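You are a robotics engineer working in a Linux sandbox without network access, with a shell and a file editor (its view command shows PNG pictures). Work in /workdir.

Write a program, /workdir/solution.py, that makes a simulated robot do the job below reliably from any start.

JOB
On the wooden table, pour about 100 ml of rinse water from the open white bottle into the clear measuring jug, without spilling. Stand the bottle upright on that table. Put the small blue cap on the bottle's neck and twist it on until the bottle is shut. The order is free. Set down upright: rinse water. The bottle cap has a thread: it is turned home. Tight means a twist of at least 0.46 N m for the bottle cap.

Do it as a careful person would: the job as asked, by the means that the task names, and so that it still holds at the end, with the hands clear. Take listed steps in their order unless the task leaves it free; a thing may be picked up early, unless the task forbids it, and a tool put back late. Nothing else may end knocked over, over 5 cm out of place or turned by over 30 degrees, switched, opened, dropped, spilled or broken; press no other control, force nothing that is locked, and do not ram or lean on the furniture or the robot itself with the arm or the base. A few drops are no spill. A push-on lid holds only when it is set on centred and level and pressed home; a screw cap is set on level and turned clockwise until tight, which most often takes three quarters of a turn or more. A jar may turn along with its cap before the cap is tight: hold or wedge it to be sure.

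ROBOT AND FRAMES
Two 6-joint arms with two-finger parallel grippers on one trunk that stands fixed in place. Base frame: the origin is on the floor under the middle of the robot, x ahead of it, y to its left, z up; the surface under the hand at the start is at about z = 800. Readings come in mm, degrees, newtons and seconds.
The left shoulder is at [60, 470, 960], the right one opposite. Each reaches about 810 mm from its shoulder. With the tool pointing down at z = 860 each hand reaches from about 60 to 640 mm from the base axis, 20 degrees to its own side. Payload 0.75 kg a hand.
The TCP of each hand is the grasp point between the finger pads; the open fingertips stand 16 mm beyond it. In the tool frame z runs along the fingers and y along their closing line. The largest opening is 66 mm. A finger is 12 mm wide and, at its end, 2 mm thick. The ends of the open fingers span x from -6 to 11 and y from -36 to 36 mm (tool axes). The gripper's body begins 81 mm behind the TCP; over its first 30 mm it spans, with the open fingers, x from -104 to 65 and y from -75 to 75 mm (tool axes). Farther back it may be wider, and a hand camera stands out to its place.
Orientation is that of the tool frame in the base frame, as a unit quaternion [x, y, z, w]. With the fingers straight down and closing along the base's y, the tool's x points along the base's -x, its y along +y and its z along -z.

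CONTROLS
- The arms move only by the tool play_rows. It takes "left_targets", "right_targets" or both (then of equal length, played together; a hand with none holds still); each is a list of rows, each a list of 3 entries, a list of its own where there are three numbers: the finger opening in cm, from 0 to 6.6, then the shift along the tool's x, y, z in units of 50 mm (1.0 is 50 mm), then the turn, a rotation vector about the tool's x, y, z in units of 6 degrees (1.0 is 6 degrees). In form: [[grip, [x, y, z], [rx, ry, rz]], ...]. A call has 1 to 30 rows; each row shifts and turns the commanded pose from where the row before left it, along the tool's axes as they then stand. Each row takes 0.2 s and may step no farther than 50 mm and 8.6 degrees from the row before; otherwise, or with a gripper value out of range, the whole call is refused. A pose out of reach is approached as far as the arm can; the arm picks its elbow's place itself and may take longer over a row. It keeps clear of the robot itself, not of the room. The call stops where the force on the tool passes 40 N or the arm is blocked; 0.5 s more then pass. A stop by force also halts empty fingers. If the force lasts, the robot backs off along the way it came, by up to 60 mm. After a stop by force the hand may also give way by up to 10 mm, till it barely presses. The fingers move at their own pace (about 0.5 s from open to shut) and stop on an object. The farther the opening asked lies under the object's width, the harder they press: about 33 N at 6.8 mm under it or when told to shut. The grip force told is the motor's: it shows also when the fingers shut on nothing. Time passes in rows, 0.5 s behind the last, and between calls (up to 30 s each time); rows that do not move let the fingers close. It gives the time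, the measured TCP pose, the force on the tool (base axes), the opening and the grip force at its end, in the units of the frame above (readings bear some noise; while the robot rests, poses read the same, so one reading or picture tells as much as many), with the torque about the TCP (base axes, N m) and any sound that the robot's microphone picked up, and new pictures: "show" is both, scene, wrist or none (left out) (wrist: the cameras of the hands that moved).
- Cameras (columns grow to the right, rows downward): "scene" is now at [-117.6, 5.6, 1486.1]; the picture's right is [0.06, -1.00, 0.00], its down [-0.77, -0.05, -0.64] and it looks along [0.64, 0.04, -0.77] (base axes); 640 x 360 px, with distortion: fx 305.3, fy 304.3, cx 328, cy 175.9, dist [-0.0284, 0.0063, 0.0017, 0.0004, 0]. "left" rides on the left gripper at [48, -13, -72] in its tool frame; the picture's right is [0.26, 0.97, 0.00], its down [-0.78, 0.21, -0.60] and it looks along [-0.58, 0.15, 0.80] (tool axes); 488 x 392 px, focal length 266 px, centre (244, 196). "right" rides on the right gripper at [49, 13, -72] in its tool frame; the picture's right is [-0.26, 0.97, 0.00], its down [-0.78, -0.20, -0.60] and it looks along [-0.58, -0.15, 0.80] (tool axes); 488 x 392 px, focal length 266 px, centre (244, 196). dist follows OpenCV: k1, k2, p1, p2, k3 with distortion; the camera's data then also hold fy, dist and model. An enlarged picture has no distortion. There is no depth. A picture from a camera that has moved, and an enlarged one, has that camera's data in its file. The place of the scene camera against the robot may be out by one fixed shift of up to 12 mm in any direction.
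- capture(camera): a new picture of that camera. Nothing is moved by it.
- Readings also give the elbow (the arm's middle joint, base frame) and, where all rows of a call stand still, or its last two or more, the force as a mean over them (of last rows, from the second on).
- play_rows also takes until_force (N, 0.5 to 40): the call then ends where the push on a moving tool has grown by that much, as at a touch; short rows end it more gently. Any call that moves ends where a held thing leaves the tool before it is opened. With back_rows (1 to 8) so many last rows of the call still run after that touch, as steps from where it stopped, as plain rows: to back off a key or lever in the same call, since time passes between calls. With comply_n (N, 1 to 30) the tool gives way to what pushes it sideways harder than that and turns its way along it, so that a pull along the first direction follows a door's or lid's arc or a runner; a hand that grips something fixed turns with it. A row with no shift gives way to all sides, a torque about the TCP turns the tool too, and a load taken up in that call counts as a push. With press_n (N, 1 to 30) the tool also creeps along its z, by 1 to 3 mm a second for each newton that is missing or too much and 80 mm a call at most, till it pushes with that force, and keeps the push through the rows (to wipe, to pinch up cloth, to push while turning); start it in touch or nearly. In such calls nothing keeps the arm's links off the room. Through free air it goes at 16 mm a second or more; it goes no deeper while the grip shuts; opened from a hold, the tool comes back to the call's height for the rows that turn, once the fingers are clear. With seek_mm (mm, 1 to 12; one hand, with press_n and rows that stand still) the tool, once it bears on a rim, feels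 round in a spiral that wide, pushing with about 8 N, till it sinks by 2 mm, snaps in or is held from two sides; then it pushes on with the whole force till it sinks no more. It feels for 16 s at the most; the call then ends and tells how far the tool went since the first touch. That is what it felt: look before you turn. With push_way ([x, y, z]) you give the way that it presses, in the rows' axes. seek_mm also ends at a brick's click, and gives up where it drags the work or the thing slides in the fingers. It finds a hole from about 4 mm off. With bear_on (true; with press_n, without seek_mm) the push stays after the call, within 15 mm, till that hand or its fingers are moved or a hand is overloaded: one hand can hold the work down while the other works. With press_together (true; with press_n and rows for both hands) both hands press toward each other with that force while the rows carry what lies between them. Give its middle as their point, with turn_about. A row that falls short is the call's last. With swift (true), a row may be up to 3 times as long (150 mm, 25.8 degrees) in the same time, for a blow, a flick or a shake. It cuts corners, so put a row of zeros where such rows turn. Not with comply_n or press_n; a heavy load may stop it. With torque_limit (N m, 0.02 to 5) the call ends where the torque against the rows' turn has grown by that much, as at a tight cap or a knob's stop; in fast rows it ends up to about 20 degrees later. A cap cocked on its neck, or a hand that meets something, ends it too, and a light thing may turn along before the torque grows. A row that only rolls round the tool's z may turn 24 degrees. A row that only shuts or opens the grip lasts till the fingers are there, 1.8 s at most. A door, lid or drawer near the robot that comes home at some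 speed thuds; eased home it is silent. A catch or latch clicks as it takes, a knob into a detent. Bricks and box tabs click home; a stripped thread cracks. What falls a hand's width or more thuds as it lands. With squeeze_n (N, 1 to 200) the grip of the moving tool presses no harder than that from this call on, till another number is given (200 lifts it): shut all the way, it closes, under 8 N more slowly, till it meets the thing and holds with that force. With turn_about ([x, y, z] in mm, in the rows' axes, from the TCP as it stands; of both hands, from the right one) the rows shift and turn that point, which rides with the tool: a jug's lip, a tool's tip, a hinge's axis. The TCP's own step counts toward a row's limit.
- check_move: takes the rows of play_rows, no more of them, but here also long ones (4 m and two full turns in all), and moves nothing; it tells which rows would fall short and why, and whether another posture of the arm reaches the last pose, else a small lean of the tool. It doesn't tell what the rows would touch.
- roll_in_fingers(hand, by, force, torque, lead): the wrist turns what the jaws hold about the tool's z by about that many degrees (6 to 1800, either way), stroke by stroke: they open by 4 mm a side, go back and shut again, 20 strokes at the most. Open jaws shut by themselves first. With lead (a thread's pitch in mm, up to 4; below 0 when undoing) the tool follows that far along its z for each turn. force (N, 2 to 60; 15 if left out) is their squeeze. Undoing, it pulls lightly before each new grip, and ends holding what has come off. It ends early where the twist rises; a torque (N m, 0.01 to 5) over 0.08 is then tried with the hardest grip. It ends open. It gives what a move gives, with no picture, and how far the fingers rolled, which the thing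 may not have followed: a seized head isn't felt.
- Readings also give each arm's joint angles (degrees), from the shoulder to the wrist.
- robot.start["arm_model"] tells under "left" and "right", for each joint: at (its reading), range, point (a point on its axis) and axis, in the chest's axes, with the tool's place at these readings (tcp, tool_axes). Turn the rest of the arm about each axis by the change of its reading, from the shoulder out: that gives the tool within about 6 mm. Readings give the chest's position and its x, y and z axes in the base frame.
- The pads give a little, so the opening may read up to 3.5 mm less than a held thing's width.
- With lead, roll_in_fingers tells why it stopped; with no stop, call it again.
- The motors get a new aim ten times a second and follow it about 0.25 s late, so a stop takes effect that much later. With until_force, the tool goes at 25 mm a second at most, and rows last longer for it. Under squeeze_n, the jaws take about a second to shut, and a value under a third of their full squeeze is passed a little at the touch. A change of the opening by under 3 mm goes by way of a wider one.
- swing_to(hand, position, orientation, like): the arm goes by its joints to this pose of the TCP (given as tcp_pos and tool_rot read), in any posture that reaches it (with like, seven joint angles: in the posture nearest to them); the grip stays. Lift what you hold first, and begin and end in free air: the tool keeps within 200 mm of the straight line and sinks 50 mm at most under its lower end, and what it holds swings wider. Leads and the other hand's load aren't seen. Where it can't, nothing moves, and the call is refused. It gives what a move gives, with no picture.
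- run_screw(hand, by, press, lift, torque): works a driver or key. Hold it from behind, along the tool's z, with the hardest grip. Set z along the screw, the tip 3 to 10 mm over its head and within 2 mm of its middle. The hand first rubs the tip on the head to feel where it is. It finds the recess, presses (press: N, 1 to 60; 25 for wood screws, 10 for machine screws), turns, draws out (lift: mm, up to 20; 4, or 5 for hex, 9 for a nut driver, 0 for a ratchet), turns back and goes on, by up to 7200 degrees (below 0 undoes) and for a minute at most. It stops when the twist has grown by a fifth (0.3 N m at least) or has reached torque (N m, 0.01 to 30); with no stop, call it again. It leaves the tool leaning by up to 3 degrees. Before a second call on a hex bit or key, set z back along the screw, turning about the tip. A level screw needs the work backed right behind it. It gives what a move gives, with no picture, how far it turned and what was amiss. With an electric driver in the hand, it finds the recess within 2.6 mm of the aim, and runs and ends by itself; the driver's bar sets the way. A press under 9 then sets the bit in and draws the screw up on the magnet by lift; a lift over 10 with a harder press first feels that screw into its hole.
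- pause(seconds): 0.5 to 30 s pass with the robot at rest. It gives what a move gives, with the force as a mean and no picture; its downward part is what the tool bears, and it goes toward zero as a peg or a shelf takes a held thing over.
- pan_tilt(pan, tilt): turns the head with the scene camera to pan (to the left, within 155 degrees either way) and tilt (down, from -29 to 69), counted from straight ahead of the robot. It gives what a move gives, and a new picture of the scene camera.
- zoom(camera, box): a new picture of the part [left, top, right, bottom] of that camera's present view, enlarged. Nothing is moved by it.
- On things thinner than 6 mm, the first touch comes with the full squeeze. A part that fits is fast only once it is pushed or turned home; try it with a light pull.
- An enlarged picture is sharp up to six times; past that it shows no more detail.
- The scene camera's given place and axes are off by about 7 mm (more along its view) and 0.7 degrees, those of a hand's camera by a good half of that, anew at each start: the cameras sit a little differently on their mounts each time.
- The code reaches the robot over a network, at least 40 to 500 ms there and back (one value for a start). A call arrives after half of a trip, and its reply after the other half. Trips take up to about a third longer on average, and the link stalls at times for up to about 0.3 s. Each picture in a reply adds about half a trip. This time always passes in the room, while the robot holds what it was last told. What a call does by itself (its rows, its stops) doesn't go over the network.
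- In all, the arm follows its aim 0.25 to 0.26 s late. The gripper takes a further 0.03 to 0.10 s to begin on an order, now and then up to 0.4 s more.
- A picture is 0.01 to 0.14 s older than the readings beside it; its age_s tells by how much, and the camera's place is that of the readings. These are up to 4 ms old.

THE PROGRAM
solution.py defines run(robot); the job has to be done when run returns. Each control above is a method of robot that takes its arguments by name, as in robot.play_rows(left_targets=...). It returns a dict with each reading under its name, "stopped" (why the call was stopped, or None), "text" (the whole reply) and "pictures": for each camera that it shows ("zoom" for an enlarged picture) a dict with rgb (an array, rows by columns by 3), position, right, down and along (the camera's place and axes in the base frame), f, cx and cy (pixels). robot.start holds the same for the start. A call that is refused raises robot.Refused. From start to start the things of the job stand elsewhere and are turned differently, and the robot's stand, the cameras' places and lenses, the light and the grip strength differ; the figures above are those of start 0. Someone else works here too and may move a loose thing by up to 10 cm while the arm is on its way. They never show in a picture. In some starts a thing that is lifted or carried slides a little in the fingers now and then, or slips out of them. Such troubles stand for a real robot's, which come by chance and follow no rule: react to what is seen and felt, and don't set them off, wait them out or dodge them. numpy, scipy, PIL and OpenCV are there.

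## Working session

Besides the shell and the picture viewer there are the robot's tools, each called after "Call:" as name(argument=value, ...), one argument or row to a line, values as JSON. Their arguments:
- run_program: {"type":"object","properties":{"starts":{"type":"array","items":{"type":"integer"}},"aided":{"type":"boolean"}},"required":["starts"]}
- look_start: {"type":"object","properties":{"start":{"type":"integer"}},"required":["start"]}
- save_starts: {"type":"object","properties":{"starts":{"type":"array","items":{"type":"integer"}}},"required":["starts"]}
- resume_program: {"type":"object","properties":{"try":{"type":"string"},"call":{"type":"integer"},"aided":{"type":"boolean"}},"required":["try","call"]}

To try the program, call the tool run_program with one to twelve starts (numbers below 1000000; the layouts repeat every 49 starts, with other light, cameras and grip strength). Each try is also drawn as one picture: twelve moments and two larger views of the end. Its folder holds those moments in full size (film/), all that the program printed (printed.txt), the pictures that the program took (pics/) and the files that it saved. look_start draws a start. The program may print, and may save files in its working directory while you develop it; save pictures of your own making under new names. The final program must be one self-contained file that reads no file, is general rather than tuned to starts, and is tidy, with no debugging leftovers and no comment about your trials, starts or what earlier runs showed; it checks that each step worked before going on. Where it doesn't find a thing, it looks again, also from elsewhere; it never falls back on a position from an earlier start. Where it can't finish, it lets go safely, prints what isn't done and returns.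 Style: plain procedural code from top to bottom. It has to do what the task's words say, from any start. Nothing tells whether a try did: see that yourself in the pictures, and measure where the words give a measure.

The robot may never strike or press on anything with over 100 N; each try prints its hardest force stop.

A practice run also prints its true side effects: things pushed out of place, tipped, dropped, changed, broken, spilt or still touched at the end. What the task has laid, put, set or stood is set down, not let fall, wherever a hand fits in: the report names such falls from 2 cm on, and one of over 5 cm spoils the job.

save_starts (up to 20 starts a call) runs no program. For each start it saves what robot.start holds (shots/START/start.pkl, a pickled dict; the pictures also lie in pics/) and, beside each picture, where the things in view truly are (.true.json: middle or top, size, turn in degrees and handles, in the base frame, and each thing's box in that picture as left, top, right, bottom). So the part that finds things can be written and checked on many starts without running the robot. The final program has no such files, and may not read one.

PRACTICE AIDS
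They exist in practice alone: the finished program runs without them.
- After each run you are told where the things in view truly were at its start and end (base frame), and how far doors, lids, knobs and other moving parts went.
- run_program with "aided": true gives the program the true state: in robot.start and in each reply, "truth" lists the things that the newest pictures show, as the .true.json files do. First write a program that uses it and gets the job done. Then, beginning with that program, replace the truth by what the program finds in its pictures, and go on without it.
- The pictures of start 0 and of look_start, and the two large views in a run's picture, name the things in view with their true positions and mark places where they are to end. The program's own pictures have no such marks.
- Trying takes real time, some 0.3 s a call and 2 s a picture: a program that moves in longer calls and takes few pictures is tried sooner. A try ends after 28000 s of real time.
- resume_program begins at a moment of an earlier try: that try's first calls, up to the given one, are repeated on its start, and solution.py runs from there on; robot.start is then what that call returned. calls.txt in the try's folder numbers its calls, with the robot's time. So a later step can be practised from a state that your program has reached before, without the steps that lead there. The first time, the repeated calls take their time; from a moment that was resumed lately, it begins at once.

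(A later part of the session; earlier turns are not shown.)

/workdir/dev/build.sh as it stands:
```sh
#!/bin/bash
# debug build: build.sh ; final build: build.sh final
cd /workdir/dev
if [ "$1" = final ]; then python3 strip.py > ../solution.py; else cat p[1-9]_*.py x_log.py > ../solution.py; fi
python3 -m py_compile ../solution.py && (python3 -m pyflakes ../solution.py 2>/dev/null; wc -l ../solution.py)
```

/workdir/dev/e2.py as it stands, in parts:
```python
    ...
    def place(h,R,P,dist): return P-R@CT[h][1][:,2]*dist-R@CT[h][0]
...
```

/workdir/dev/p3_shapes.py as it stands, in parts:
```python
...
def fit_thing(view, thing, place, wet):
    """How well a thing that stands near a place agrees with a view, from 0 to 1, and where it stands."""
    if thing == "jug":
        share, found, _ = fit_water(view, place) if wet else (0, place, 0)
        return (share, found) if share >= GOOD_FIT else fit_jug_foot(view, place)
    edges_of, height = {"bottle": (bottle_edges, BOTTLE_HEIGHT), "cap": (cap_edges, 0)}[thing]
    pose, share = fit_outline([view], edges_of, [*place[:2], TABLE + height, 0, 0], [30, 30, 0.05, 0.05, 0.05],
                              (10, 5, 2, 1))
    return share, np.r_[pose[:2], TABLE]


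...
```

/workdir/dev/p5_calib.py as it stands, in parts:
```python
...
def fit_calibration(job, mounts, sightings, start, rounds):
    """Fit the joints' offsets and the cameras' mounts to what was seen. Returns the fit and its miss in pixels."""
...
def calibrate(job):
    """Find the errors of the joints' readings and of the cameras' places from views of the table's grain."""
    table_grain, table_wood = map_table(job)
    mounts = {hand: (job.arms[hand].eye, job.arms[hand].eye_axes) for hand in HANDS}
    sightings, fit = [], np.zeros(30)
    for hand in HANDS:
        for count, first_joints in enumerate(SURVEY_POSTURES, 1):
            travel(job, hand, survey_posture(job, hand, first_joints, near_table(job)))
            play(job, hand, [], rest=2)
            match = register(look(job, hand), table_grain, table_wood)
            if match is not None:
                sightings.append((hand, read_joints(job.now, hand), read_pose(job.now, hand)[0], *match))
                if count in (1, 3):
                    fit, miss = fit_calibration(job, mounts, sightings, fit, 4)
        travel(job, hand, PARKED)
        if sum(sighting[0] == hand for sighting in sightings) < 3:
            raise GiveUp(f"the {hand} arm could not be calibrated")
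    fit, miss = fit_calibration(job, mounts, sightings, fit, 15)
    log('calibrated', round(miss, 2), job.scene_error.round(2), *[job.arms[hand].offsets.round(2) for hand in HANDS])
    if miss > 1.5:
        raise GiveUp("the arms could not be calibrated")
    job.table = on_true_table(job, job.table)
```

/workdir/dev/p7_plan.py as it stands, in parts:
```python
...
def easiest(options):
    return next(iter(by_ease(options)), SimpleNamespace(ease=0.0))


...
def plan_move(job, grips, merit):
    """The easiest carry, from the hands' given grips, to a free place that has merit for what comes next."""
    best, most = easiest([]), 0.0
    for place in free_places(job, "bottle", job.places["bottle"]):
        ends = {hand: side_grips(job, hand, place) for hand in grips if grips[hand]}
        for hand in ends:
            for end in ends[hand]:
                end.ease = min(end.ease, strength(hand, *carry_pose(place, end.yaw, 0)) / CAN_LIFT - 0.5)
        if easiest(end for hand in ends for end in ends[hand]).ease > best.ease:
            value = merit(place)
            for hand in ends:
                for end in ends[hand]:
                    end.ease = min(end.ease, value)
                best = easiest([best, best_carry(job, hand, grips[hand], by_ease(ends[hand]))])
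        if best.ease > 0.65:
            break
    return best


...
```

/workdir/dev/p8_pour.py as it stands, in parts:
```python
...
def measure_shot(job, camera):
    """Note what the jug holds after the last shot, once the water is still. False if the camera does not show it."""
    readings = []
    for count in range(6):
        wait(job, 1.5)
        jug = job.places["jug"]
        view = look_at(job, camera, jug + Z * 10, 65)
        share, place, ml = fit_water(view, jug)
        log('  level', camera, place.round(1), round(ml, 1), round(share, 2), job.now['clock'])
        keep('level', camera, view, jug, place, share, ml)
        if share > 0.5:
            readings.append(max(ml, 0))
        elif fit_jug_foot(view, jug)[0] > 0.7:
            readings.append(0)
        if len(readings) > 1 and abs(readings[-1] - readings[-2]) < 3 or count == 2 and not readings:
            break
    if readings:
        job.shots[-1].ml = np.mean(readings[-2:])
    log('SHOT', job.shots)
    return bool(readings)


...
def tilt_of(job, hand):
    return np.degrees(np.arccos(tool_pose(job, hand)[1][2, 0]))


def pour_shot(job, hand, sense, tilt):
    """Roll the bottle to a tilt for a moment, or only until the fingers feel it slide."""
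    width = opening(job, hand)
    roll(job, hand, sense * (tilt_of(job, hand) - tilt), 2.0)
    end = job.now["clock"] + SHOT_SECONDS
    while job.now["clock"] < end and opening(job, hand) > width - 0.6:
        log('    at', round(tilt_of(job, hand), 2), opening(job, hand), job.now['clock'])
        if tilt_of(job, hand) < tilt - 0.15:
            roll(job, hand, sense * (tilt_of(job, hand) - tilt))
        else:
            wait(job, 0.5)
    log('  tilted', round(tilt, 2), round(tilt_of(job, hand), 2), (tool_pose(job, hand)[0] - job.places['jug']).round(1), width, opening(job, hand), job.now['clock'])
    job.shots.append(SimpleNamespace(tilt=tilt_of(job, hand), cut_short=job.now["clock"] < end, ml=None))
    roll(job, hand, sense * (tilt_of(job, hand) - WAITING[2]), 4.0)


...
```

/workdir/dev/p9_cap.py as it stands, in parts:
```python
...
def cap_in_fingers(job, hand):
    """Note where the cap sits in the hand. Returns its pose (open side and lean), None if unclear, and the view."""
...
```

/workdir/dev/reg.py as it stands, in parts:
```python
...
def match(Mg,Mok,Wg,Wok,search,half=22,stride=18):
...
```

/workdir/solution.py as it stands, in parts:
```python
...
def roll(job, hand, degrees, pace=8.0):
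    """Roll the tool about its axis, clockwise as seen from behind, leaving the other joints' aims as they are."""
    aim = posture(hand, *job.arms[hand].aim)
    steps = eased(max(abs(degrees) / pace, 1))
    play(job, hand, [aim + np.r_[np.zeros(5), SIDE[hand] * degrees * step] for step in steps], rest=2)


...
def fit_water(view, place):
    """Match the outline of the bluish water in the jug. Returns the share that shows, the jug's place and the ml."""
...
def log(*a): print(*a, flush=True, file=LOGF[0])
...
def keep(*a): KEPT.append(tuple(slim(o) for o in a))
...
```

```bash
cd /workdir/dev; cat p9_*.py x_log.py; cat brief.sh
```

```text
# ---------------------------------------------------------------- capping

# How far below the rim the cap's open side is at least once the cap is seated.
SEATED = 6.0
# Twists in N m: the one to stop at, and the least that counts as tight with the friction of the wrist in it.
FIRM_TWIST, LEAST_TWIST = 0.78, 0.6
# A cap that gets tight within a smaller turn is cocked.
LEAST_TURN = 170.0


def cap_in_fingers(job, hand):
    """Note where the cap sits in the hand. Returns its pose (open side and lean), None if unclear, and the view."""
    arm = job.arms[hand]
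    tcp, axes = tool_pose(job, hand)
    guess = tcp + axes @ arm.cap
    view = look_at(job, hand, guess, 36)
    lean = np.degrees([axes[1, 2], -axes[0, 2]])
    pose, share = max((fit_outline([view], held_cap_edges, np.r_[guess, lean + axes[:2, 1] * pivot], [5, 5, 5, 8, 8],
                                   (5, 2, 0.7, 0.5)) for pivot in (0, -7, 7)), key=lambda fit: fit[1])
    log('  cap in hand', round(share, 2), (axes.T @ (pose[:3] - tcp)).round(1), 'lean', pose[3:].round(1), 'pivot', (axes[:2, :2].T @ (pose[3:] - lean)).round(1), opening(job, hand), job.now['clock'])
    keep('cap', hand, view, pose, share)
    if share < 0.35:
        wait(job, 0.5)
        return None, view
    arm.cap = axes.T @ (pose[:3] - tcp)
    return pose, view


def close_on_cap(job, grip):
    """Come down on the cap, watching it, and grip it. False if things have moved, or if it was missed."""
    hand, planned = grip.hand, job.places["cap"]
    over, (near, axes), (at, _) = top_approach(hand, planned, grip.yaw, grip.lean)
    travel(job, hand, posture(hand, *over))
    if any(has_moved(job, thing) for thing in ("cap", "jug", "bottle")):
        return False
    cap = np.r_[planned[:2], job.arms[hand].table]
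    for goal, within in ((near, 2.5), (at + Z * 12, 1.2)):
        glide(job, hand, [(goal + cap - planned, axes)], mm=20)
        settle(job, hand, goal + cap - planned, axes, within, tries=5)
        cap = sight(job, hand, "cap", cap, 2.0)
        if cap is None:
            rise_clear(job, hand)
            return False
    settle(job, hand, at + cap - planned, axes, 1.2)
    set_grip(job, hand, 0)
    log('cap gripped', opening(job, hand), job.now['clock'])
    if not 34 < opening(job, hand) < 39:
        rise_clear(job, hand)
        return False
    arm, (tcp, axes) = job.arms[hand], tool_pose(job, hand)
    arm.cap, arm.table, job.places["cap"], job.cap_grip = axes.T @ (cap - tcp), cap[2], np.r_[cap[:2], TABLE], grip
    return True


def lay_cap(job, hand):
    """Bring the cap down to its place on the table, and let go."""
    arm, (tcp, axes) = job.arms[hand], tool_pose(job, hand)
    if distance(tcp, job.places["bottle"]) < 30:
        glide(job, hand, [(np.r_[tcp[:2], TABLE + OVER_NECK], axes)], mm=10, free=False)
    if tcp[2] > TABLE + 120:
        over, (near, axes), _ = top_approach(hand, job.places["cap"], job.cap_grip.yaw, job.cap_grip.lean)
        travel(job, hand, posture(hand, *over))
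        glide(job, hand, [(near, axes)], mm=20)
    tcp = np.r_[job.places["cap"][:2], arm.table] - axes @ arm.cap
    glide(job, hand, [(tcp + Z * 12, axes)], mm=15)
    settle(job, hand, tcp + Z * 8, axes, 2.5, tries=3)
    glide(job, hand, [(tcp - Z * 4, axes)], mm=4, free=False)
    rise_clear(job, hand)


def fetch_cap(job):
    """Find all three things, and bring the cap to where a hand can grip it from straight above if it lies farther off."""
    for _ in range(8):
        find(job, "bottle", "jug", "cap")
        start = job.places["cap"]
        if easiest(grip for hand in HANDS for grip in cap_grips(job, hand, {"cap": start})).ease > 0.15:
            return
        grip = easiest(grip for hand in HANDS for lean in (15, 28) for grip in cap_grips(job, hand, job.places, lean))
        if grip.ease <= 0:
            break
        hand, axes = grip.hand, top_approach(grip.hand, start, grip.yaw, grip.lean)[0][1]
        ways = ([(start + Z * 45, axes), (place + Z * 45, axes)] for place in free_places(job, "cap", start)
                if easiest(cap_grips(job, hand, {**job.places, "cap": place})).ease > 0.8)
        way = next((way for way in ways if ease(job, hand, way, posts_but(job.places, "cap")) > 0), None)
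        log('fetch', grip, way and way[1][0])
        if way is None:
            break
        if close_on_cap(job, grip):
            glide(job, hand, way, mm=15)
            job.places["cap"] = np.r_[way[1][0][:2], TABLE]
            cap_in_fingers(job, hand)
            lay_cap(job, hand)
    raise GiveUp("the cap is out of reach")


def cap_over_neck(job, hand, mouth):
    """The bottle's mouth, from the same picture as the held cap's place; None if either is not found."""
    cap, view = cap_in_fingers(job, hand)
    if cap is None:
        return None
    hiding = [cap[:3] + CAP @ leaning(cap[3:]).T]
    pose, share = fit_outline([view], lambda *seen: ring_edges(*seen, hiding), np.r_[mouth, 0, 0], [5, 5, 2, 0.3, 0.3],
                              (6, 2, 0.7, 0.5))
    log('  neck', round(share, 2), pose[:3].round(1), 'cap-neck', (cap[:3] - pose[:3]).round(1))
    return pose[:3] if share > 0.4 else None


def seat_cap(job, hand):
    """Hook the held cap over the neck at a slant, level it and push it down. Returns whether it is seated."""
    arm = job.arms[hand]
    mouth = np.r_[job.places["bottle"][:2], arm.table + BOTTLE_HEIGHT]
    level = from_above(heading(-tool_pose(job, hand)[1][:, 0]))
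    slanted, aside = level @ turn(Y * -8), level[:, 0] * 1.5
    for _ in range(4):
        glide(job, hand, [(mouth + aside + Z * 18 - slanted @ arm.cap, slanted)], mm=10)
        for height, within in ((15, 2.5), (5, 1.0), (5, 1.0)):
            settle(job, hand, mouth + aside + Z * height, slanted, within, arm.cap)
            mouth = cap_over_neck(job, hand, mouth)
            if mouth is None:
                return False
        for shift, axes in ((aside - Z * 4, slanted), (-aside - Z * 5, slanted), (-aside / 2 - Z * 8, level),
                            (-Z * 13, level)):
            nudge(job, hand, pose_error(job, hand, mouth + shift, axes, arm.cap), arm.cap, axes is slanted, free=False)
        cap, _ = cap_in_fingers(job, hand)
        if cap is None:
            return False
        log('seated?', (cap[:3] - mouth).round(1), cap[3:].round(1), job.now['clock'])
        if mouth[2] - cap[2] > SEATED and np.linalg.norm(cap[3:]) < 3.5:
            return True
        glide(job, hand, [(mouth + Z * 16 - level @ arm.cap, level)], mm=5, free=False)
    return False


def twist_of(job, hand):
    """The twist with which the hand turns the cap clockwise, in N m."""
    return -float(job.now[hand + "_ft_torque"] @ read_pose(job.now, hand)[1][:, 2])


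def twist_tight(job, hand):
    """Turn the seated cap clockwise, taking new grips as needed. Returns the twist reached and the angle turned."""
    turned, twists = 0.0, [0.0]
    while turned < 900 and max(twists) < FIRM_TWIST:
        if SIDE[hand] * read_joints(job.now, hand)[5] > 155:
            set_grip(job, hand, 50)
            roll(job, hand, -240)
            set_grip(job, hand, 0)
        step = 5.0 if twists[-1] > 0.25 else 12.0
        roll(job, hand, step)
        turned += step
        twists.append(twist_of(job, hand))
        log('  twist', turned, round(twists[-1], 2), job.now[other(hand) + '_ft_torque'], opening(job, hand), opening(job, other(hand)), (tool_pose(job, hand)[0]).round(1), round(tool_pose(job, other(hand))[0][2], 1))
        if len(twists) > 8 and min(twists[-8:]) > 0.3 and max(twists[-4:]) < max(twists[-8:-4]) + 0.02:
            break
    return max(twists), turned


def hold_bottle(job, hand, yaw):
    """Take a light hold of the standing bottle's shoulder, bearing down so that the fingers do not ride up it."""
    if not reach_round_bottle(job, hand, yaw, SHOULDER_GRIP):
        return False
    tcp, axes = tool_pose(job, hand)
    set_grip(job, hand, 0, squeeze=8)
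    log('holding', hand, opening(job, hand), job.now[hand + '_grasp_force'], round(tool_pose(job, hand)[0][2] - tcp[2], 1))
    glide(job, hand, [(tcp - Z * 18, axes)], mm=5, free=False)
    log('holding', hand, opening(job, hand), job.now[hand + '_grasp_force'], round(tool_pose(job, hand)[0][2] - tcp[2], 1), job.now['clock'])
    if not 40 < opening(job, hand) < WIDE_OPEN - 1.5:
        release(job, hand)
        return False
    return True


def release(job, hand):
    """Stop pressing, open the hand and lift it clear."""
    relax(job, hand)
    rise_clear(job, hand)


def screw_on(job, grip):
    """Pick the cap up, seat it and twist it on. Returns the twist reached, or None with the cap back on the table."""
    hand, arm = grip.hand, job.arms[grip.hand]
    if not close_on_cap(job, grip):
        return None
    over, near, _ = top_approach(hand, job.places["cap"], grip.yaw, 0)

    def sits_well():
        return cap_in_fingers(job, hand)[0] is not None and arm.cap[2] < CAP_GRIP + 4

    glide(job, hand, [(near[0] - Z * 20, near[1])], mm=8)
    if sits_well():
        glide(job, hand, [near, over], mm=20)
        above = posture(hand, job.places["bottle"] + Z * OVER_NECK, from_above(0))
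        travel(job, hand, np.r_[above[:5], arm.offsets[5] - 160 * SIDE[hand]])
        for _ in range(3):
            if not (sits_well() and seat_cap(job, hand)):
                break
            checkpoint(job, 'seated')
            set_grip(job, other(hand), 0)
            twist, turned = twist_tight(job, hand)
            cap_in_fingers(job, hand)
            log('twisted', twist, turned)
            if turned > LEAST_TURN:
                release(job, hand)
                return twist
            roll(job, hand, -turned)
    lay_cap(job, hand)
    return None


def cap_is_on(job):
    """Whether a camera shows the cap level and low on the neck of the standing bottle."""
    def shows_cap(camera):
        if not confirm(job, camera, "bottle", job.places["bottle"]):
            return False
        guess = job.places["bottle"] + Z * (BOTTLE_HEIGHT - 11)
        view = look_at(job, camera, guess, 40)
        pose, share = fit_outline([view], cap_edges, [*guess, 0, 0], [1, 1, 4, 2, 2], (5, 2, 1))
        log('final', round(share, 2), (pose[:3] - guess).round(1), pose[3:].round(1))
        keep('final', view, pose)
        return share > 0.5 and abs(pose[2] - guess[2]) < 5

    find(job, "bottle")
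    return shows_cap("scene") or look_around(job, job.places["bottle"] + Z * BOTTLE_HEIGHT, shows_cap)


def shut_bottle(job):
    """Hold the bottle with one hand, and with the other put the cap on and twist it tight."""
    for _ in range(16):
        fetch_cap(job)
        if improve_place(job, lambda place: plan_capping(job, place).ease):
            continue
        plan = plan_capping(job, job.places["bottle"])
        holder = other(plan.grip.hand)
        log('cap plan', plan, job.now['clock'])
        if hold_bottle(job, holder, plan.hold.yaw):
            twist = screw_on(job, plan.grip)
            park(job, [plan.grip.hand])
            release(job, holder)
            if twist is not None:
                if twist < LEAST_TWIST or not cap_is_on(job):
                    raise GiveUp("the cap could not be twisted tight")
                return
    raise GiveUp("the cap could not be put on the neck")


# ---------------------------------------------------------------- the job

def new_job(robot):
    start = robot.start
    return SimpleNamespace(robot=robot, now=start, scene_error=np.zeros(6), places={}, shots=[],
                           arms={hand: new_arm(start, hand) for hand in HANDS},
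                           lenses={name: make_view(picture, None, None) for name, picture in start["pictures"].items()})


def let_go(job):
    """Put down what the hands hold, and draw them back."""
    for hand in HANDS:
        if job.arms[hand].cap is not None:
            lay_cap(job, hand)
        elif job.arms[hand].mouth is not None:
            set_down(job, hand)
    for hand in sorted(HANDS, key=lambda hand: -tool_pose(job, hand)[0][2]):
        if job.arms[hand].grip == 0 or tool_pose(job, hand)[0][2] < TABLE + OVER_NECK:
            release(job, hand)
        park(job, [hand])


def persist(job, step):
    """Do a step, and begin it anew whenever something has slipped out of a hand."""
    for _ in range(12):
        try:
            return step(job)
        except Dropped:
            log('DROPPED', job.now['clock'])
            let_go(job)
    raise GiveUp("things kept slipping out of the hand")


def run(robot):
    job = new_job(robot)
    not_done = "the water is not poured and the bottle is not shut"
    try:
        park(job)
        calibrate(job)
        checkpoint(job, 'calibrated')
        persist(job, fetch_cap)
        persist(job, pour_water)
        checkpoint(job, 'poured')
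        not_done = "the bottle is not shut"
        persist(job, shut_bottle)
        print(f"Done: about {job.shots[-1].ml:.0f} ml are poured, the bottle stands upright and its cap is tight.")
    except (GiveUp, robot.Refused) as reason:
        print(f"Not done: {not_done}, because {reason}.")
        try:
            persist(job, let_go)
        except (GiveUp, robot.Refused) as reason:
            print(f"The hands could not be cleared, because {reason}.")


import pickle, time, traceback
np.set_printoptions(suppress=True, linewidth=220, legacy='1.25')
KEPT=[]; CALLS=[0]
LOGF=[None]
def log(*a): print(*a, flush=True, file=LOGF[0])
def slim(o):
    if isinstance(o,SimpleNamespace) and hasattr(o,'rgb'): return dict(view=1,jpg=cv2.imencode('.png',o.rgb)[1],position=o.position,axes=o.axes,f=o.focal[0],fy=o.focal[1],cx=o.centre[0],cy=o.centre[1],dist=o.dist)
    return o
def keep(*a): KEPT.append(tuple(slim(o) for o in a))
def checkpoint(job,name):
    log('CHECKPOINT',name,'call',CALLS[0],'clock',job.now['clock'],'cpu',round(time.process_time()),'wall',round(time.time()-T0))
    pickle.dump({k:v for k,v in vars(job).items() if k not in('robot','now')},open(name+'.pkl','wb'))
class Counting:
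    def __init__(s,r): s.r=r; s.start=r.start; s.Refused=r.Refused; s.press=None
    def __getattr__(s,n):
        def f(**k):
            CALLS[0]+=1
            r=getattr(s.r,n)(**k)
            if r.get('sound'): log('SOUND',r['sound'],r.get('clock'))
            p=[l for l in r.get('text','').split('\n') if l.startswith('hardest press')]
            if p and p!=s.press: s.press=p; log('PRESS',p,r.get('clock'),CALLS[0],r.get('left_joint angles'),r.get('right_joint angles'))
            return r
        return f
def restore(robot,path):
    job=SimpleNamespace(**pickle.load(open(path,'rb'))); job.robot=robot; job.now=robot.start
    return job
T0=time.time()
main=run
def run(robot):
    if 'experiment' not in globals(): LOGF[0]=open('log.txt','w')
    try: (globals().get('experiment') or main)(Counting(robot))
    except Exception: print(traceback.format_exc())
    print('cpu',round(time.process_time()),'wall',round(time.time()-T0),'calls',CALLS[0])
    pickle.dump(KEPT,open('log.pkl','wb'))
#!/bin/bash
for f in "$@"; do echo; echo == $f; grep -v -e '^  twist' -e '^SHOT' -e "^    way" -e "^    at" -e travel -e settled -e confirm -e sight -e 'down ' -e '  neck' -e 'cap in hand' -e 'PRESS' -h /workdir/runs/$f/log.txt /workdir/runs/$f/printed.txt -s | sed -e 's/namespace//g; s/array//g; s/\([0-9]\.[0-9][0-9]\)[0-9]*/\1/g; s/  */ /g; s/watching=([^)]*)//' | cut -c1-230 | awk '/in hand/{ if ($0 ~ /slide/) {match($0,/slide [-0-9.]+/); s=substr($0,RSTART+6,RLENGTH-6); match($0,/opening [-0-9.]+/); o=substr($0,RSTART+8,RLENGTH-8); printf " [%s|%s]", s,o; next}} /carried/{printf " c%s%s", $2, ($3=="True"?"":"d"); next} /halfway/{printf " HALF"; next} /level/{printf " L=%s", $(NF-2); next} /swung/{printf " SW"; next} {printf "\n%s", $0}' ; done
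```

```bash
cd /workdir/dev; python3 - <<'E'
import re
def sub(f,a,b):
    s=open(f).read(); assert s.count(a)==1,(f,a,s.count(a)); open(f,'w').write(s.replace(a,b))
sub('p3_shapes.py',"""[30, 30, 0.05, 0.05, 0.05],
                              (10, 5, 2, 1))""","""[30, 30, 0.05, 0.05, 0.05],
                              (10, 5, 4))""")
sub('p9_cap.py',"[1, 1, 4, 2, 2], (5, 2, 1))","[1, 1, 4, 2, 2], (5, 3))")
E
grep -h -A9 -e '  in hand' ../runs/054_start3[5-9]/log.txt ../runs/054_start4[0-3]/log.txt | grep -e '    at' -e tilted | cut -c1-110 | head -120
```

```text
    at 81.69 30.2 188.8
    at 81.79 30.2 189.8
    at 81.69 30.2 190.9
  tilted 81.5 81.79 [ 14.3  31.6 240.7] 30.3 30.2 192.0
    at 83.97 30.2 201.8
    at 84.95 30.2 203.0
    at 84.95 30.2 204.1
  tilted 84.58 85.05 [ 14.1  30.5 243.4] 30.2 30.2 205.2
    at 81.69 30.5 285.5
    at 81.8 30.5 287.0
  tilted 81.5 81.8 [-13.3  32.3 239.8] 30.5 30.5 288.5
    at 84.72 30.5 301.9
    at 85.33 30.5 303.6
  tilted 85.18 85.33 [-14.4  32.2 243.4] 30.5 30.5 305.0
    at 81.56 30.3 178.3
    at 81.66 30.3 179.4
    at 81.75 30.3 180.4
  tilted 81.5 81.75 [  8.2  35.4 238. ] 30.3 30.2 181.5
    at 84.74 30.2 191.0
    at 86.21 30.2 192.2
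    at 86.31 30.2 193.2
  tilted 85.55 86.4 [  7.8  35.1 240.5] 30.2 30.2 194.3
    at 81.62 30.3 201.2
    at 81.72 30.3 202.4
    at 81.63 30.3 203.7
  tilted 81.5 81.72 [ -4.6  35.2 241.3] 30.3 30.3 204.9
    at 84.11 30.3 216.6
    at 84.21 30.3 218.0
    at 84.98 30.3 219.3
  tilted 84.4 84.89 [  0.9  31.9 243.3] 30.3 30.3 220.5
    at 81.49 30.3 184.0
    at 81.59 30.3 185.1
    at 81.59 30.2 186.2
  tilted 81.5 81.59 [ 11.6  36.4 238.1] 30.3 30.2 187.3
    at 84.61 30.2 197.3
    at 85.43 30.2 198.5
    at 85.41 30.2 199.6
  tilted 85.39 85.41 [ 11.4  36.2 237.5] 30.2 30.2 200.7
    at 81.56 29.8 292.4
    at 81.5 29.8 293.9
  tilted 81.5 81.66 [ -3.3  35.  241.6] 29.8 29.8 295.4
    at 84.37 29.8 308.9
    at 85.39 29.7 310.4
  tilted 85.27 85.49 [ -4.7  34.5 245.4] 29.8 29.7 311.9
    at 81.49 29.8 177.1
    at 81.53 29.8 178.2
    at 81.53 29.8 179.3
  tilted 81.5 81.47 [ 17.   31.9 235.5] 29.8 29.8 180.4
    at 84.66 29.7 190.3
    at 85.66 29.7 191.5
    at 85.66 29.7 192.6
  tilted 85.27 85.76 [ 16.4  31.3 234.8] 29.7 29.7 193.8
```

```bash
cd /workdir/dev; python3 - <<'E'
def sub(f,a,b):
    s=open(f).read(); assert s.count(a)==1,(f,a,s.count(a)); open(f,'w').write(s.replace(a,b))
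sub('p8_pour.py',"""        if tilt_of(job, hand) < tilt - 0.15:
            roll(job, hand, sense * (tilt_of(job, hand) - tilt))
""","""        if tilt_of(job, hand) < tilt - 0.25:
            roll(job, hand, sense * (tilt_of(job, hand) - tilt) * 0.6)
""")
sub('p7_plan.py',"    best, most = easiest([]), 0.0\n","    best = easiest([])\n")
sub('p8_pour.py',"""        share, place, ml = fit_water(view, jug)
        log('  level', camera, place.round(1), round(ml, 1), round(share, 2), job.now['clock'])
        keep('level', camera, view, jug, place, share, ml)
""","""        share, _, ml = fit_water(view, jug)
        log('  level', camera, _.round(1), round(ml, 1), round(share, 2), job.now['clock'])
        keep('level', camera, view, jug, _, share, ml)
""")
sub('p9_cap.py',"""            cap_in_fingers(job, hand)
            log('twisted', twist, turned)
""","""            log('twisted', twist, turned)
""")
sub('p5_calib.py',"                    fit, miss = fit_calibration(job, mounts, sightings, fit, 4)","                    fit, _ = fit_calibration(job, mounts, sightings, fit, 4)")
E
cat > strip.py <<'E'
"""Print the final program: the parts joined, without the lines that serve development."""
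import glob, re
text = "".join(open(f).read() for f in sorted(glob.glob("p[1-9]_*.py")))
lines = [l for l in text.split("\n") if not re.match(r"\s*(log|keep|checkpoint)\(", l)]
print("\n".join(lines).rstrip("\n"))
E
./build.sh final; grep -n -e 'log(' -e 'keep(' -e checkpoint ../solution.py; awk 'length>120' ../solution.py | wc -l; ./build.sh
```

```text
1723 ../solution.py
539:    shade = np.log(view.soft[..., 1] + 5)
731:    hue = np.diff(np.log(image + 3), axis=2)
737:    shade, weight = np.log(image[..., 1] + 5), wood.astype(np.float32)
8
1800 ../solution.py
```

Call:
run_program(
  starts=[35,37,38,39,40,41,42,43,45,47,48,30],
)

```text
start 35: the program ran to its end; ended at 376 s after 229 calls; force stops 0; side effects: none; picture: runs/055_start35/film.png
truly, at the start (base frame, mm): rinse water bottle middle [612.0, -24.0, 894.0], turned -115.0 degrees; measuring jug middle [452.0, -266.0, 872.0], turned 14.0 degrees; ring stand top [900.0, 50.0, 800.0], turned -90.0 degrees
truly, at the end (base frame, mm): rinse water bottle middle [344.0, 81.0, 894.0], turned -111.0 degrees; measuring jug middle [452.0, -266.0, 872.0], turned 14.0 degrees; ring stand top [900.0, 50.0, 800.0], turned -90.0 degrees; bottle cap middle [344.0, 81.0, 984.0], turned 153.0 degrees
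Done: about 105 ml are poured, the bottle stands upright and its cap is tight.
cpu 40 wall 814 calls 229

start 37: the program ran to its end; ended at 483 s after 230 calls; force stops 0; side effects: none; picture: runs/055_start37/film.png
truly, at the start (base frame, mm): rinse water bottle middle [543.0, 112.0, 894.0], turned 122.0 degrees; measuring jug middle [563.0, -188.0, 872.0], turned 11.0 degrees; ring stand top [850.0, 50.0, 800.0], turned -90.0 degrees; bottle cap middle [420.0, 180.0, 808.0], turned -90.0 degrees
truly, at the end (base frame, mm): rinse water bottle middle [351.0, 78.0, 894.0], turned 116.0 degrees; measuring jug middle [563.0, -188.0, 872.0], turned 11.0 degrees; ring stand top [850.0, 50.0, 800.0], turned -90.0 degrees; bottle cap middle [351.0, 78.0, 984.0], turned 107.0 degrees
Done: about 101 ml are poured, the bottle stands upright and its cap is tight.
cpu 40 wall 936 calls 230

start 38: the program ran to its end; ended at 479 s after 258 calls; force stops 0; side effects: none; picture: runs/055_start38/film.png
truly, at the start (base frame, mm): rinse water bottle middle [370.0, -50.0, 894.0], turned 100.0 degrees; measuring jug middle [474.0, -260.0, 872.0], turned 159.0 degrees; ring stand top [950.0, 50.0, 800.0], turned -90.0 degrees
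truly, at the end (base frame, mm): rinse water bottle middle [397.0, 119.0, 894.0], turned 153.0 degrees; measuring jug middle [474.0, -260.0, 872.0], turned 159.0 degrees; ring stand top [950.0, 50.0, 800.0], turned -90.0 degrees; bottle cap middle [397.0, 119.0, 984.0], turned 155.0 degrees
Done: about 107 ml are poured, the bottle stands upright and its cap is tight.
cpu 47 wall 942 calls 258

start 39: the program ran to its end; ended at 405 s after 257 calls; force stops 0; side effects: none; picture: runs/055_start39/film.png
truly, at the start (base frame, mm): rinse water bottle middle [413.0, -25.0, 894.0], turned 46.0 degrees; measuring jug middle [444.0, -278.0, 872.0], turned -155.0 degrees; ring stand top [900.0, 50.0, 800.0], turned -90.0 degrees
truly, at the end (base frame, mm): rinse water bottle middle [337.0, 87.0, 894.0], turned 64.0 degrees; measuring jug middle [444.0, -278.0, 872.0], turned -155.0 degrees; ring stand top [900.0, 50.0, 800.0], turned -90.0 degrees; bottle cap middle [337.0, 87.0, 984.0], turned 142.0 degrees
Done: about 104 ml are poured, the bottle stands upright and its cap is tight.
cpu 46 wall 826 calls 257

start 40: the program ran to its end; ended at 436 s after 240 calls; force stops 0; side effects: none; picture: runs/055_start40/film.png
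truly, at the start (base frame, mm): rinse water bottle middle [373.0, 29.0, 894.0], turned -43.0 degrees; measuring jug middle [340.0, -205.0, 872.0], turned -78.0 degrees; ring stand top [900.0, 100.0, 800.0], turned -90.0 degrees; bottle cap middle [470.0, 230.0, 808.0], turned -90.0 degrees
truly, at the end (base frame, mm): rinse water bottle middle [342.0, 81.0, 894.0], turned -39.0 degrees; measuring jug middle [340.0, -205.0, 872.0], turned -78.0 degrees; ring stand top [900.0, 100.0, 800.0], turned -90.0 degrees; bottle cap middle [342.0, 81.0, 984.0], turned 148.0 degrees
Done: about 102 ml are poured, the bottle stands upright and its cap is tight.
cpu 45 wall 869 calls 240

start 41: the program ran to its end; ended at 409 s after 245 calls; force stops 0; side effects: none; picture: runs/055_start41/film.png
truly, at the start (base frame, mm): rinse water bottle middle [660.0, 74.0, 894.0], turned 166.0 degrees; measuring jug middle [422.0, -148.0, 872.0], turned -137.0 degrees; ring stand top [950.0, 100.0, 800.0], turned -90.0 degrees; bottle cap middle [520.0, 230.0, 808.0], turned -90.0 degrees
truly, at the end (base frame, mm): rinse water bottle middle [381.0, 116.0, 894.0], turned 153.0 degrees; measuring jug middle [422.0, -148.0, 872.0], turned -137.0 degrees; ring stand top [950.0, 100.0, 800.0], turned -90.0 degrees; bottle cap middle [381.0, 116.0, 984.0], turned 139.0 degrees
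Done: about 95 ml are poured, the bottle stands upright and its cap is tight.
cpu 41 wall 823 calls 245

start 42: the program ran to its end; ended at 559 s after 275 calls; force stops 0; side effects: none; picture: runs/055_start42/film.png
truly, at the start (base frame, mm): rinse water bottle middle [646.0, 172.0, 894.0], turned 129.0 degrees; measuring jug middle [586.0, -246.0, 872.0], turned -64.0 degrees; ring stand top [950.0, 50.0, 800.0], turned -90.0 degrees; bottle cap middle [520.0, 180.0, 808.0], turned -90.0 degrees
truly, at the end (base frame, mm): rinse water bottle middle [391.0, 125.0, 894.0], turned 139.0 degrees; measuring jug middle [586.0, -246.0, 872.0], turned -63.0 degrees; ring stand top [950.0, 50.0, 800.0], turned -90.0 degrees; bottle cap middle [391.0, 125.0, 984.0], turned 65.0 degrees
Done: about 99 ml are poured, the bottle stands upright and its cap is tight.
cpu 46 wall 945 calls 275

start 43: the program ran to its end; ended at 388 s after 234 calls; force stops 0; side effects: none; picture: runs/055_start43/film.png
truly, at the start (base frame, mm): rinse water bottle middle [418.0, 82.0, 894.0], turned 137.0 degrees; measuring jug middle [425.0, -93.0, 872.0], turned 140.0 degrees; ring stand top [950.0, 150.0, 800.0], turned -90.0 degrees
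truly, at the end (base frame, mm): rinse water bottle middle [427.0, 158.0, 894.0], turned 144.0 degrees; measuring jug middle [425.0, -93.0, 872.0], turned 141.0 degrees; ring stand top [950.0, 150.0, 800.0], turned -90.0 degrees; bottle cap middle [427.0, 158.0, 984.0], turned 149.0 degrees
Done: about 99 ml are poured, the bottle stands upright and its cap is tight.
cpu 42 wall 787 calls 234

start 45: the program ran to its end; ended at 622 s after 390 calls; force stops 0; side effects: none; picture: runs/055_start45/film.png
truly, at the start (base frame, mm): rinse water bottle middle [656.0, 124.0, 894.0], turned -95.0 degrees; measuring jug middle [534.0, -212.0, 872.0], turned -6.0 degrees; ring stand top [950.0, 50.0, 800.0], turned -90.0 degrees; bottle cap middle [520.0, 180.0, 808.0], turned -90.0 degrees
truly, at the end (base frame, mm): rinse water bottle middle [381.0, 130.0, 894.0], turned -78.0 degrees; measuring jug middle [534.0, -212.0, 872.0], turned -6.0 degrees; ring stand top [950.0, 50.0, 800.0], turned -90.0 degrees; bottle cap middle [381.0, 130.0, 984.0], turned 160.0 degrees
Done: about 108 ml are poured, the bottle stands upright and its cap is tight.
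cpu 56 wall 1085 calls 390

start 47: the program ran to its end; ended at 500 s after 289 calls; force stops 0; side effects: none; picture: runs/055_start47/film.png
truly, at the start (base frame, mm): rinse water bottle middle [541.0, -72.0, 894.0], turned -111.0 degrees; measuring jug middle [332.0, -161.0, 872.0], turned 159.0 degrees; ring stand top [850.0, 50.0, 800.0], turned -90.0 degrees; bottle cap middle [420.0, 180.0, 808.0], turned -90.0 degrees
truly, at the end (base frame, mm): rinse water bottle middle [342.0, 88.0, 894.0], turned -117.0 degrees; measuring jug middle [332.0, -161.0, 872.0], turned 159.0 degrees; ring stand top [850.0, 50.0, 800.0], turned -90.0 degrees; bottle cap middle [342.0, 88.0, 984.0], turned 100.0 degrees
Done: about 97 ml are poured, the bottle stands upright and its cap is tight.
cpu 62 wall 918 calls 289

start 48: the program ran to its end; ended at 548 s after 285 calls; force stops 0; side effects: none; picture: runs/055_start48/film.png
truly, at the start (base frame, mm): rinse water bottle middle [584.0, 28.0, 894.0], turned 10.0 degrees; measuring jug middle [582.0, -121.0, 872.0], turned 178.0 degrees; ring stand top [1000.0, 50.0, 800.0], turned -90.0 degrees
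truly, at the end (base frame, mm): rinse water bottle middle [418.0, 127.0, 894.0], turned 11.0 degrees; measuring jug middle [582.0, -121.0, 872.0], turned 178.0 degrees; ring stand top [1000.0, 50.0, 800.0], turned -90.0 degrees; bottle cap middle [418.0, 127.0, 984.0], turned 65.0 degrees
Done: about 102 ml are poured, the bottle stands upright and its cap is tight.
cpu 47 wall 954 calls 285

start 30: the program ran to its end; ended at 639 s after 330 calls; force stops 4, the hardest at 40 N; side effects: water bottle/cap on the floor; picture: runs/055_start30/film.png
truly, at the start (base frame, mm): rinse water bottle middle [581.0, 148.0, 894.0], turned -32.0 degrees; measuring jug middle [685.0, -135.0, 872.0], turned -124.0 degrees; ring stand top [1000.0, 100.0, 800.0], turned -90.0 degrees; bottle cap middle [570.0, 230.0, 808.0], turned -90.0 degrees
truly, at the end (base frame, mm): rinse water bottle middle [427.0, 128.0, 894.0], turned -26.0 degrees; measuring jug middle [685.0, -135.0, 872.0], turned -124.0 degrees; ring stand top [1000.0, 100.0, 800.0], turned -90.0 degrees
Not done: the bottle is not shut, because the cap was not found standing on the table.
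cpu 49 wall 992 calls 330
```

```bash
cd /workdir; dev/brief.sh 055_start30; echo; grep -n -e 'cap' -e STOP -e DROP -e SOUND runs/055_start30/log.txt | tail -40 | cut -c1-220
```

```text
== 055_start30

calibrated 0.24 [ 0.32 0.93 0.45 -1.59 -2.8 8. ] [-0.85 -0.48 0.2 3.76 -0.85 -1.01] [-2.22 -0.87 0.92 4.67 0.7 -1.68]
CHECKPOINT calibrated call 55 clock 139.6 cpu 25 wall 150
move 0.0 (ease=0.70, hand='left', grip=(ease=1.0, place=([583.64, 143.96, 800. ]), yaw=-71.90), end=(ease=0.70, place=([540., 80., 800.]), yaw=-69.09))
gripped left 30.9 32.2 163.3 [-0.3|30.9] c0 [0.3|30.2] c0 [0.4|30.2] c1 [0.4|30.2]
pour plan (ease=0.41, hand='right', grip=(ease=0.56, place=([546.29, 77.91, 800. ]), yaw=68.40), end=(place=([542.25, -70.14, 800. ]), yaw=68.38, sense=-1, watcher='left', , ease=0.58)) 191.7
gripped right 30.5 32.4 215.6 [-0.1|30.5] c0d [0.9|30.8] c1 [3.5|30.3] c1 [3.5|30.3] c1 [3.5|30.3]
STOPPED right stopped in row 3 (right hand): the force on the tool passed its limit at 40 N (the reading 231.3 [-16.1, -13.1, -0.3] [ 36.5 42.6 79.9 122.4 43.7 44.2] c2 [3.6|30.3]
STOPPED right stopped in row 4 (right hand): the force on the tool passed its limit at 40 N (the reading 233.2 [-12.1, -9.0, 0.9] [ 36.1 42.4 80.8 123. 44.6 43.9] c2 [3.7|30.3]
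STOPPED right stopped in row 4 (right hand): the force on the tool passed its limit at 40 N (the reading 235.2 [-16.6, -13.2, 0.7] [ 35.6 41.6 82.3 123.3 45.5 43.3] c2 [4.0|30.2] [3.9|30.2]
STOPPED right stopped in row 5 (right hand): the force on the tool passed its limit at 40 N (the reading 244.6 [1.1, -0.6, -0.3] [ 34.7 41.1 82.1 122. 46. 50.4] SW SW [9.9|29.2]
 draw back 0.37 0.83 SW [10.4|29.0]
pour plan (ease=0.54, hand='right', grip=(ease=0.89, place=([553.72, -54.07, 800. ]), yaw=60.11), end=(place=([542.15, -70.24, 800. ]), yaw=68.37, sense=-1, watcher='left', , ease=0.58)) 288.7
gripped right 30.4 31.8 307.4 [0.2|30.4] c0 [1.0|30.4] c0 [1.0|30.4]
DROPPED 317.6
STOPPED right stopped in row 2 (right hand): the held thing left the tool; the commanded pose is now the 318.6 [3.5, 0.0, -0.6] [ 29.9 35. 90.7 119.7 52.3 43.9]
pour plan (ease=0.57, hand='right', grip=(ease=0.97, place=([543.59, -61.31, 800. ]), yaw=70.20), end=(place=([542.15, -70.15, 800. ]), yaw=68.38, sense=-1, watcher='left', , ease=0.58)) 330.7
gripped right 30.8 31.8 348.7 [-1.5|30.8] c0 [-1.0|30.8] c0 [-0.9|30.7] c1 [-0.9|30.7] [-0.9|30.7] SW SW [-0.2|30.8]
 tilted 81.5 81.37 [-35.3 15.4 240.3] 30.8 30.8 381.7 L=45.6 L=45.9 [-0.1|30.8]
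 tilted 84.62 85.12 [-36.2 17.6 238. ] 30.8 30.7 397.5 L=96.7 L=97.5
 draw back 0.39 0.85 SW
stand (ease=0.35, hand='right', grip=(ease=1.0, place=([542.15, -70.15, 800. ]), yaw=68.38), end=(ease=0.35, place=([420., 120., 800.]), yaw=68.60)) c0 [3.5|29.7] c1 [3.4|29.7] c2 [3.4|29.7] c3d [3.4|29.7]
CHECKPOINT poured call 247 clock 443.8 cpu 45 wall 833
cap plan (ease=0.46, hold=(ease=0.75, place=([427.50 , 123.94, 800. ]), yaw=38.25), grip=(ease=0.55, hand='left', yaw=-25.38, lean=0)) 451.6
holding right 52.4 5.4 0.5
holding right 50.7 5.9 2.3 482.5
cap gripped 36.4 496.9
STOPPED left stopped in row 24 (left hand): the held thing left the tool; the commanded pose is now the 509.3 [-1.6, 1.0, -1.5] [ 44.2 33.3 42.4 -4.2 104.8 160.2]
DROPPED 509.3
Not done: the bottle is not shut, because the cap was not found standing on the table.
cpu 49 wall 992 calls 330
23:  confirm cap scene 0.93 [573.2 226.5 800. ]
40:  confirm cap scene 0.96 [573.2 226.5 800. ]
77:  confirm cap scene 0.94 [573.2 226.5 800. ]
96:STOPPED right stopped in row 3 (right hand): the force on the tool passed its limit at 40 N (the reading 231.3 [-16.1, -13.1, -0.3] [ 36.5  42.6  79.9 122.4  43.7  44.2]
99:STOPPED right stopped in row 4 (right hand): the force on the tool passed its limit at 40 N (the reading 233.2 [-12.1, -9.0, 0.9] [ 36.1  42.4  80.8 123.   44.6  43.9]
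102:STOPPED right stopped in row 4 (right hand): the force on the tool passed its limit at 40 N (the reading 235.2 [-16.6, -13.2, 0.7] [ 35.6  41.6  82.3 123.3  45.5  43.3]
109:STOPPED right stopped in row 5 (right hand): the force on the tool passed its limit at 40 N (the reading 244.6 [1.1, -0.6, -0.3] [ 34.7  41.1  82.1 122.   46.   50.4]
139:  confirm cap scene 0.94 [573.2 226.5 800. ]
154:DROPPED 317.6
155:STOPPED right stopped in row 2 (right hand): the held thing left the tool; the commanded pose is now the 318.6 [3.5, 0.0, -0.6] [ 29.9  35.   90.7 119.7  52.3  43.9]
173:  confirm cap scene 0.96 [573.2 226.5 800. ]
235:  confirm cap scene 0.93 [573.2 226.5 800. ]
236:cap plan namespace(ease=0.4647653726250601, hold=namespace(ease=0.7544390311369122, place=array([427.5052064 , 123.94636174, 800.        ]), yaw=38.25278710349303), grip=namespace(ease=0.5552046574160038, hand='left'
239:  confirm cap scene 0.96 [573.2 226.4 800. ]
250:  confirm cap scene 0.96 [573.2 226.5 800. ]
254:  sight cap left 0.84 [572.  225.7 803.1] [-1.2 -0.7  0.4]
256:  sight cap left 0.87 [572.3 225.4 803.6] [ 0.3 -0.2  0.5]
258:cap gripped 36.4 496.9
259:  cap in hand 0.76 [-0.7  1.1 18.4] lean [ 0.7 -0. ] pivot [-0.6 -0.6] 36.4 498.9
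261:STOPPED left stopped in row 24 (left hand): the held thing left the tool; the commanded pose is now the 509.3 [-1.6, 1.0, -1.5] [ 44.2  33.3  42.4  -4.2 104.8 160.2]
262:DROPPED 509.3
267:  confirm cap scene 0.0 [572.3 225.4 800. ]
268:  confirm cap left 0.0 [572.3 225.4 800. ]
```

View /workdir/runs/055_start30/film.png

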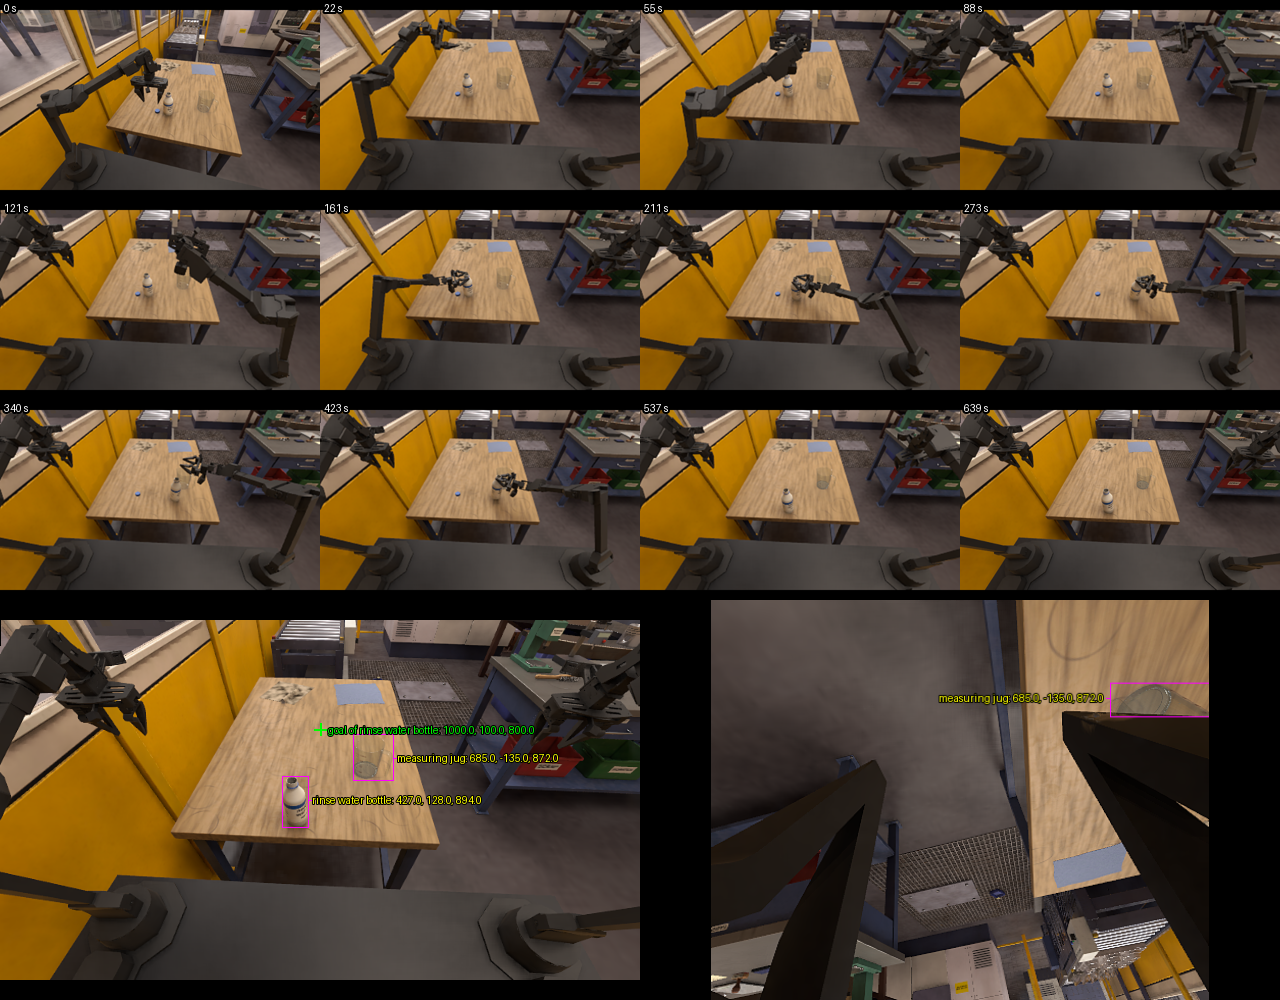

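```bash
cd /workdir; ls runs/055_start30; ls shots/30 shots/30/pics; sed -n 255,266p runs/055_start30/log.txt | cut -c1-250; grep -n '' runs/055_start30/calls.txt | sed -n 275,300p | cut -c1-200
```

```text
calibrated.pkl
calls.txt
film
film.png
log.pkl
log.txt
pics
poured.pkl
printed.txt
solution.py
shots/30:
pics
start.pkl

shots/30/pics:
000_left.json
000_left.png
000_left.true.json
000_right.json
000_right.png
000_right.true.json
000_scene.json
000_scene.png
000_scene.true.json
  settled left 1 [ 0.5  0.5  0.3 -0.1 -0.1  0.3] [ 0.49 -1.27  1.05 -0.77 -0.82  0.67]
  sight cap left 0.87 [572.3 225.4 803.6] [ 0.3 -0.2  0.5]
  settled left 1 [ 0.6  0.  -0.2 -0.1 -0.1 -0. ] [ 0.42 -1.2   0.93 -0.77 -0.89  0.57]
cap gripped 36.4 496.9
  cap in hand 0.76 [-0.7  1.1 18.4] lean [ 0.7 -0. ] pivot [-0.6 -0.6] 36.4 498.9
  travel left [ 43.  33.  43.  -0. 104. 159.] [10]
STOPPED left stopped in row 24 (left hand): the held thing left the tool; the commanded pose is now the 509.3 [-1.6, 1.0, -1.5] [ 44.2  33.3  42.4  -4.2 104.8 160.2]
DROPPED 509.3
  travel left [  0. -12.  80.   0. 100.   0.] [10]
  travel right [  0. -12.  80.   0. 100.   0.] [10]
  confirm bottle scene 0.95 [427.3 125.4 800. ]
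  confirm jug scene 0.63 [ 691.5 -129.1  800. ]
275:275 490.6 s play_rows
276:276 490.8 s zoom
277:277 492.4 s play_rows
278:278 493.5 s play_rows
279:279 493.8 s zoom
280:280 495.2 s play_rows
281:281 496.9 s play_rows
282:282 498.9 s play_rows
283:283 499.1 s zoom
284:284 503.5 s play_rows
285:285 509.3 s play_rows
286:286 510.4 s play_rows
287:287 512.4 s play_rows
288:288 514.5 s play_rows
289:289 516.7 s play_rows
290:290 521.5 s play_rows
291:291 523.3 s play_rows
292:292 525.1 s play_rows
293:293 527.4 s play_rows
294:294 529.6 s play_rows
295:295 536.5 s play_rows
296:296 538.7 s play_rows
297:297 538.9 s zoom
298:298 539.4 s zoom
299:299 539.9 s zoom
300:300 540.3 s zoom
```

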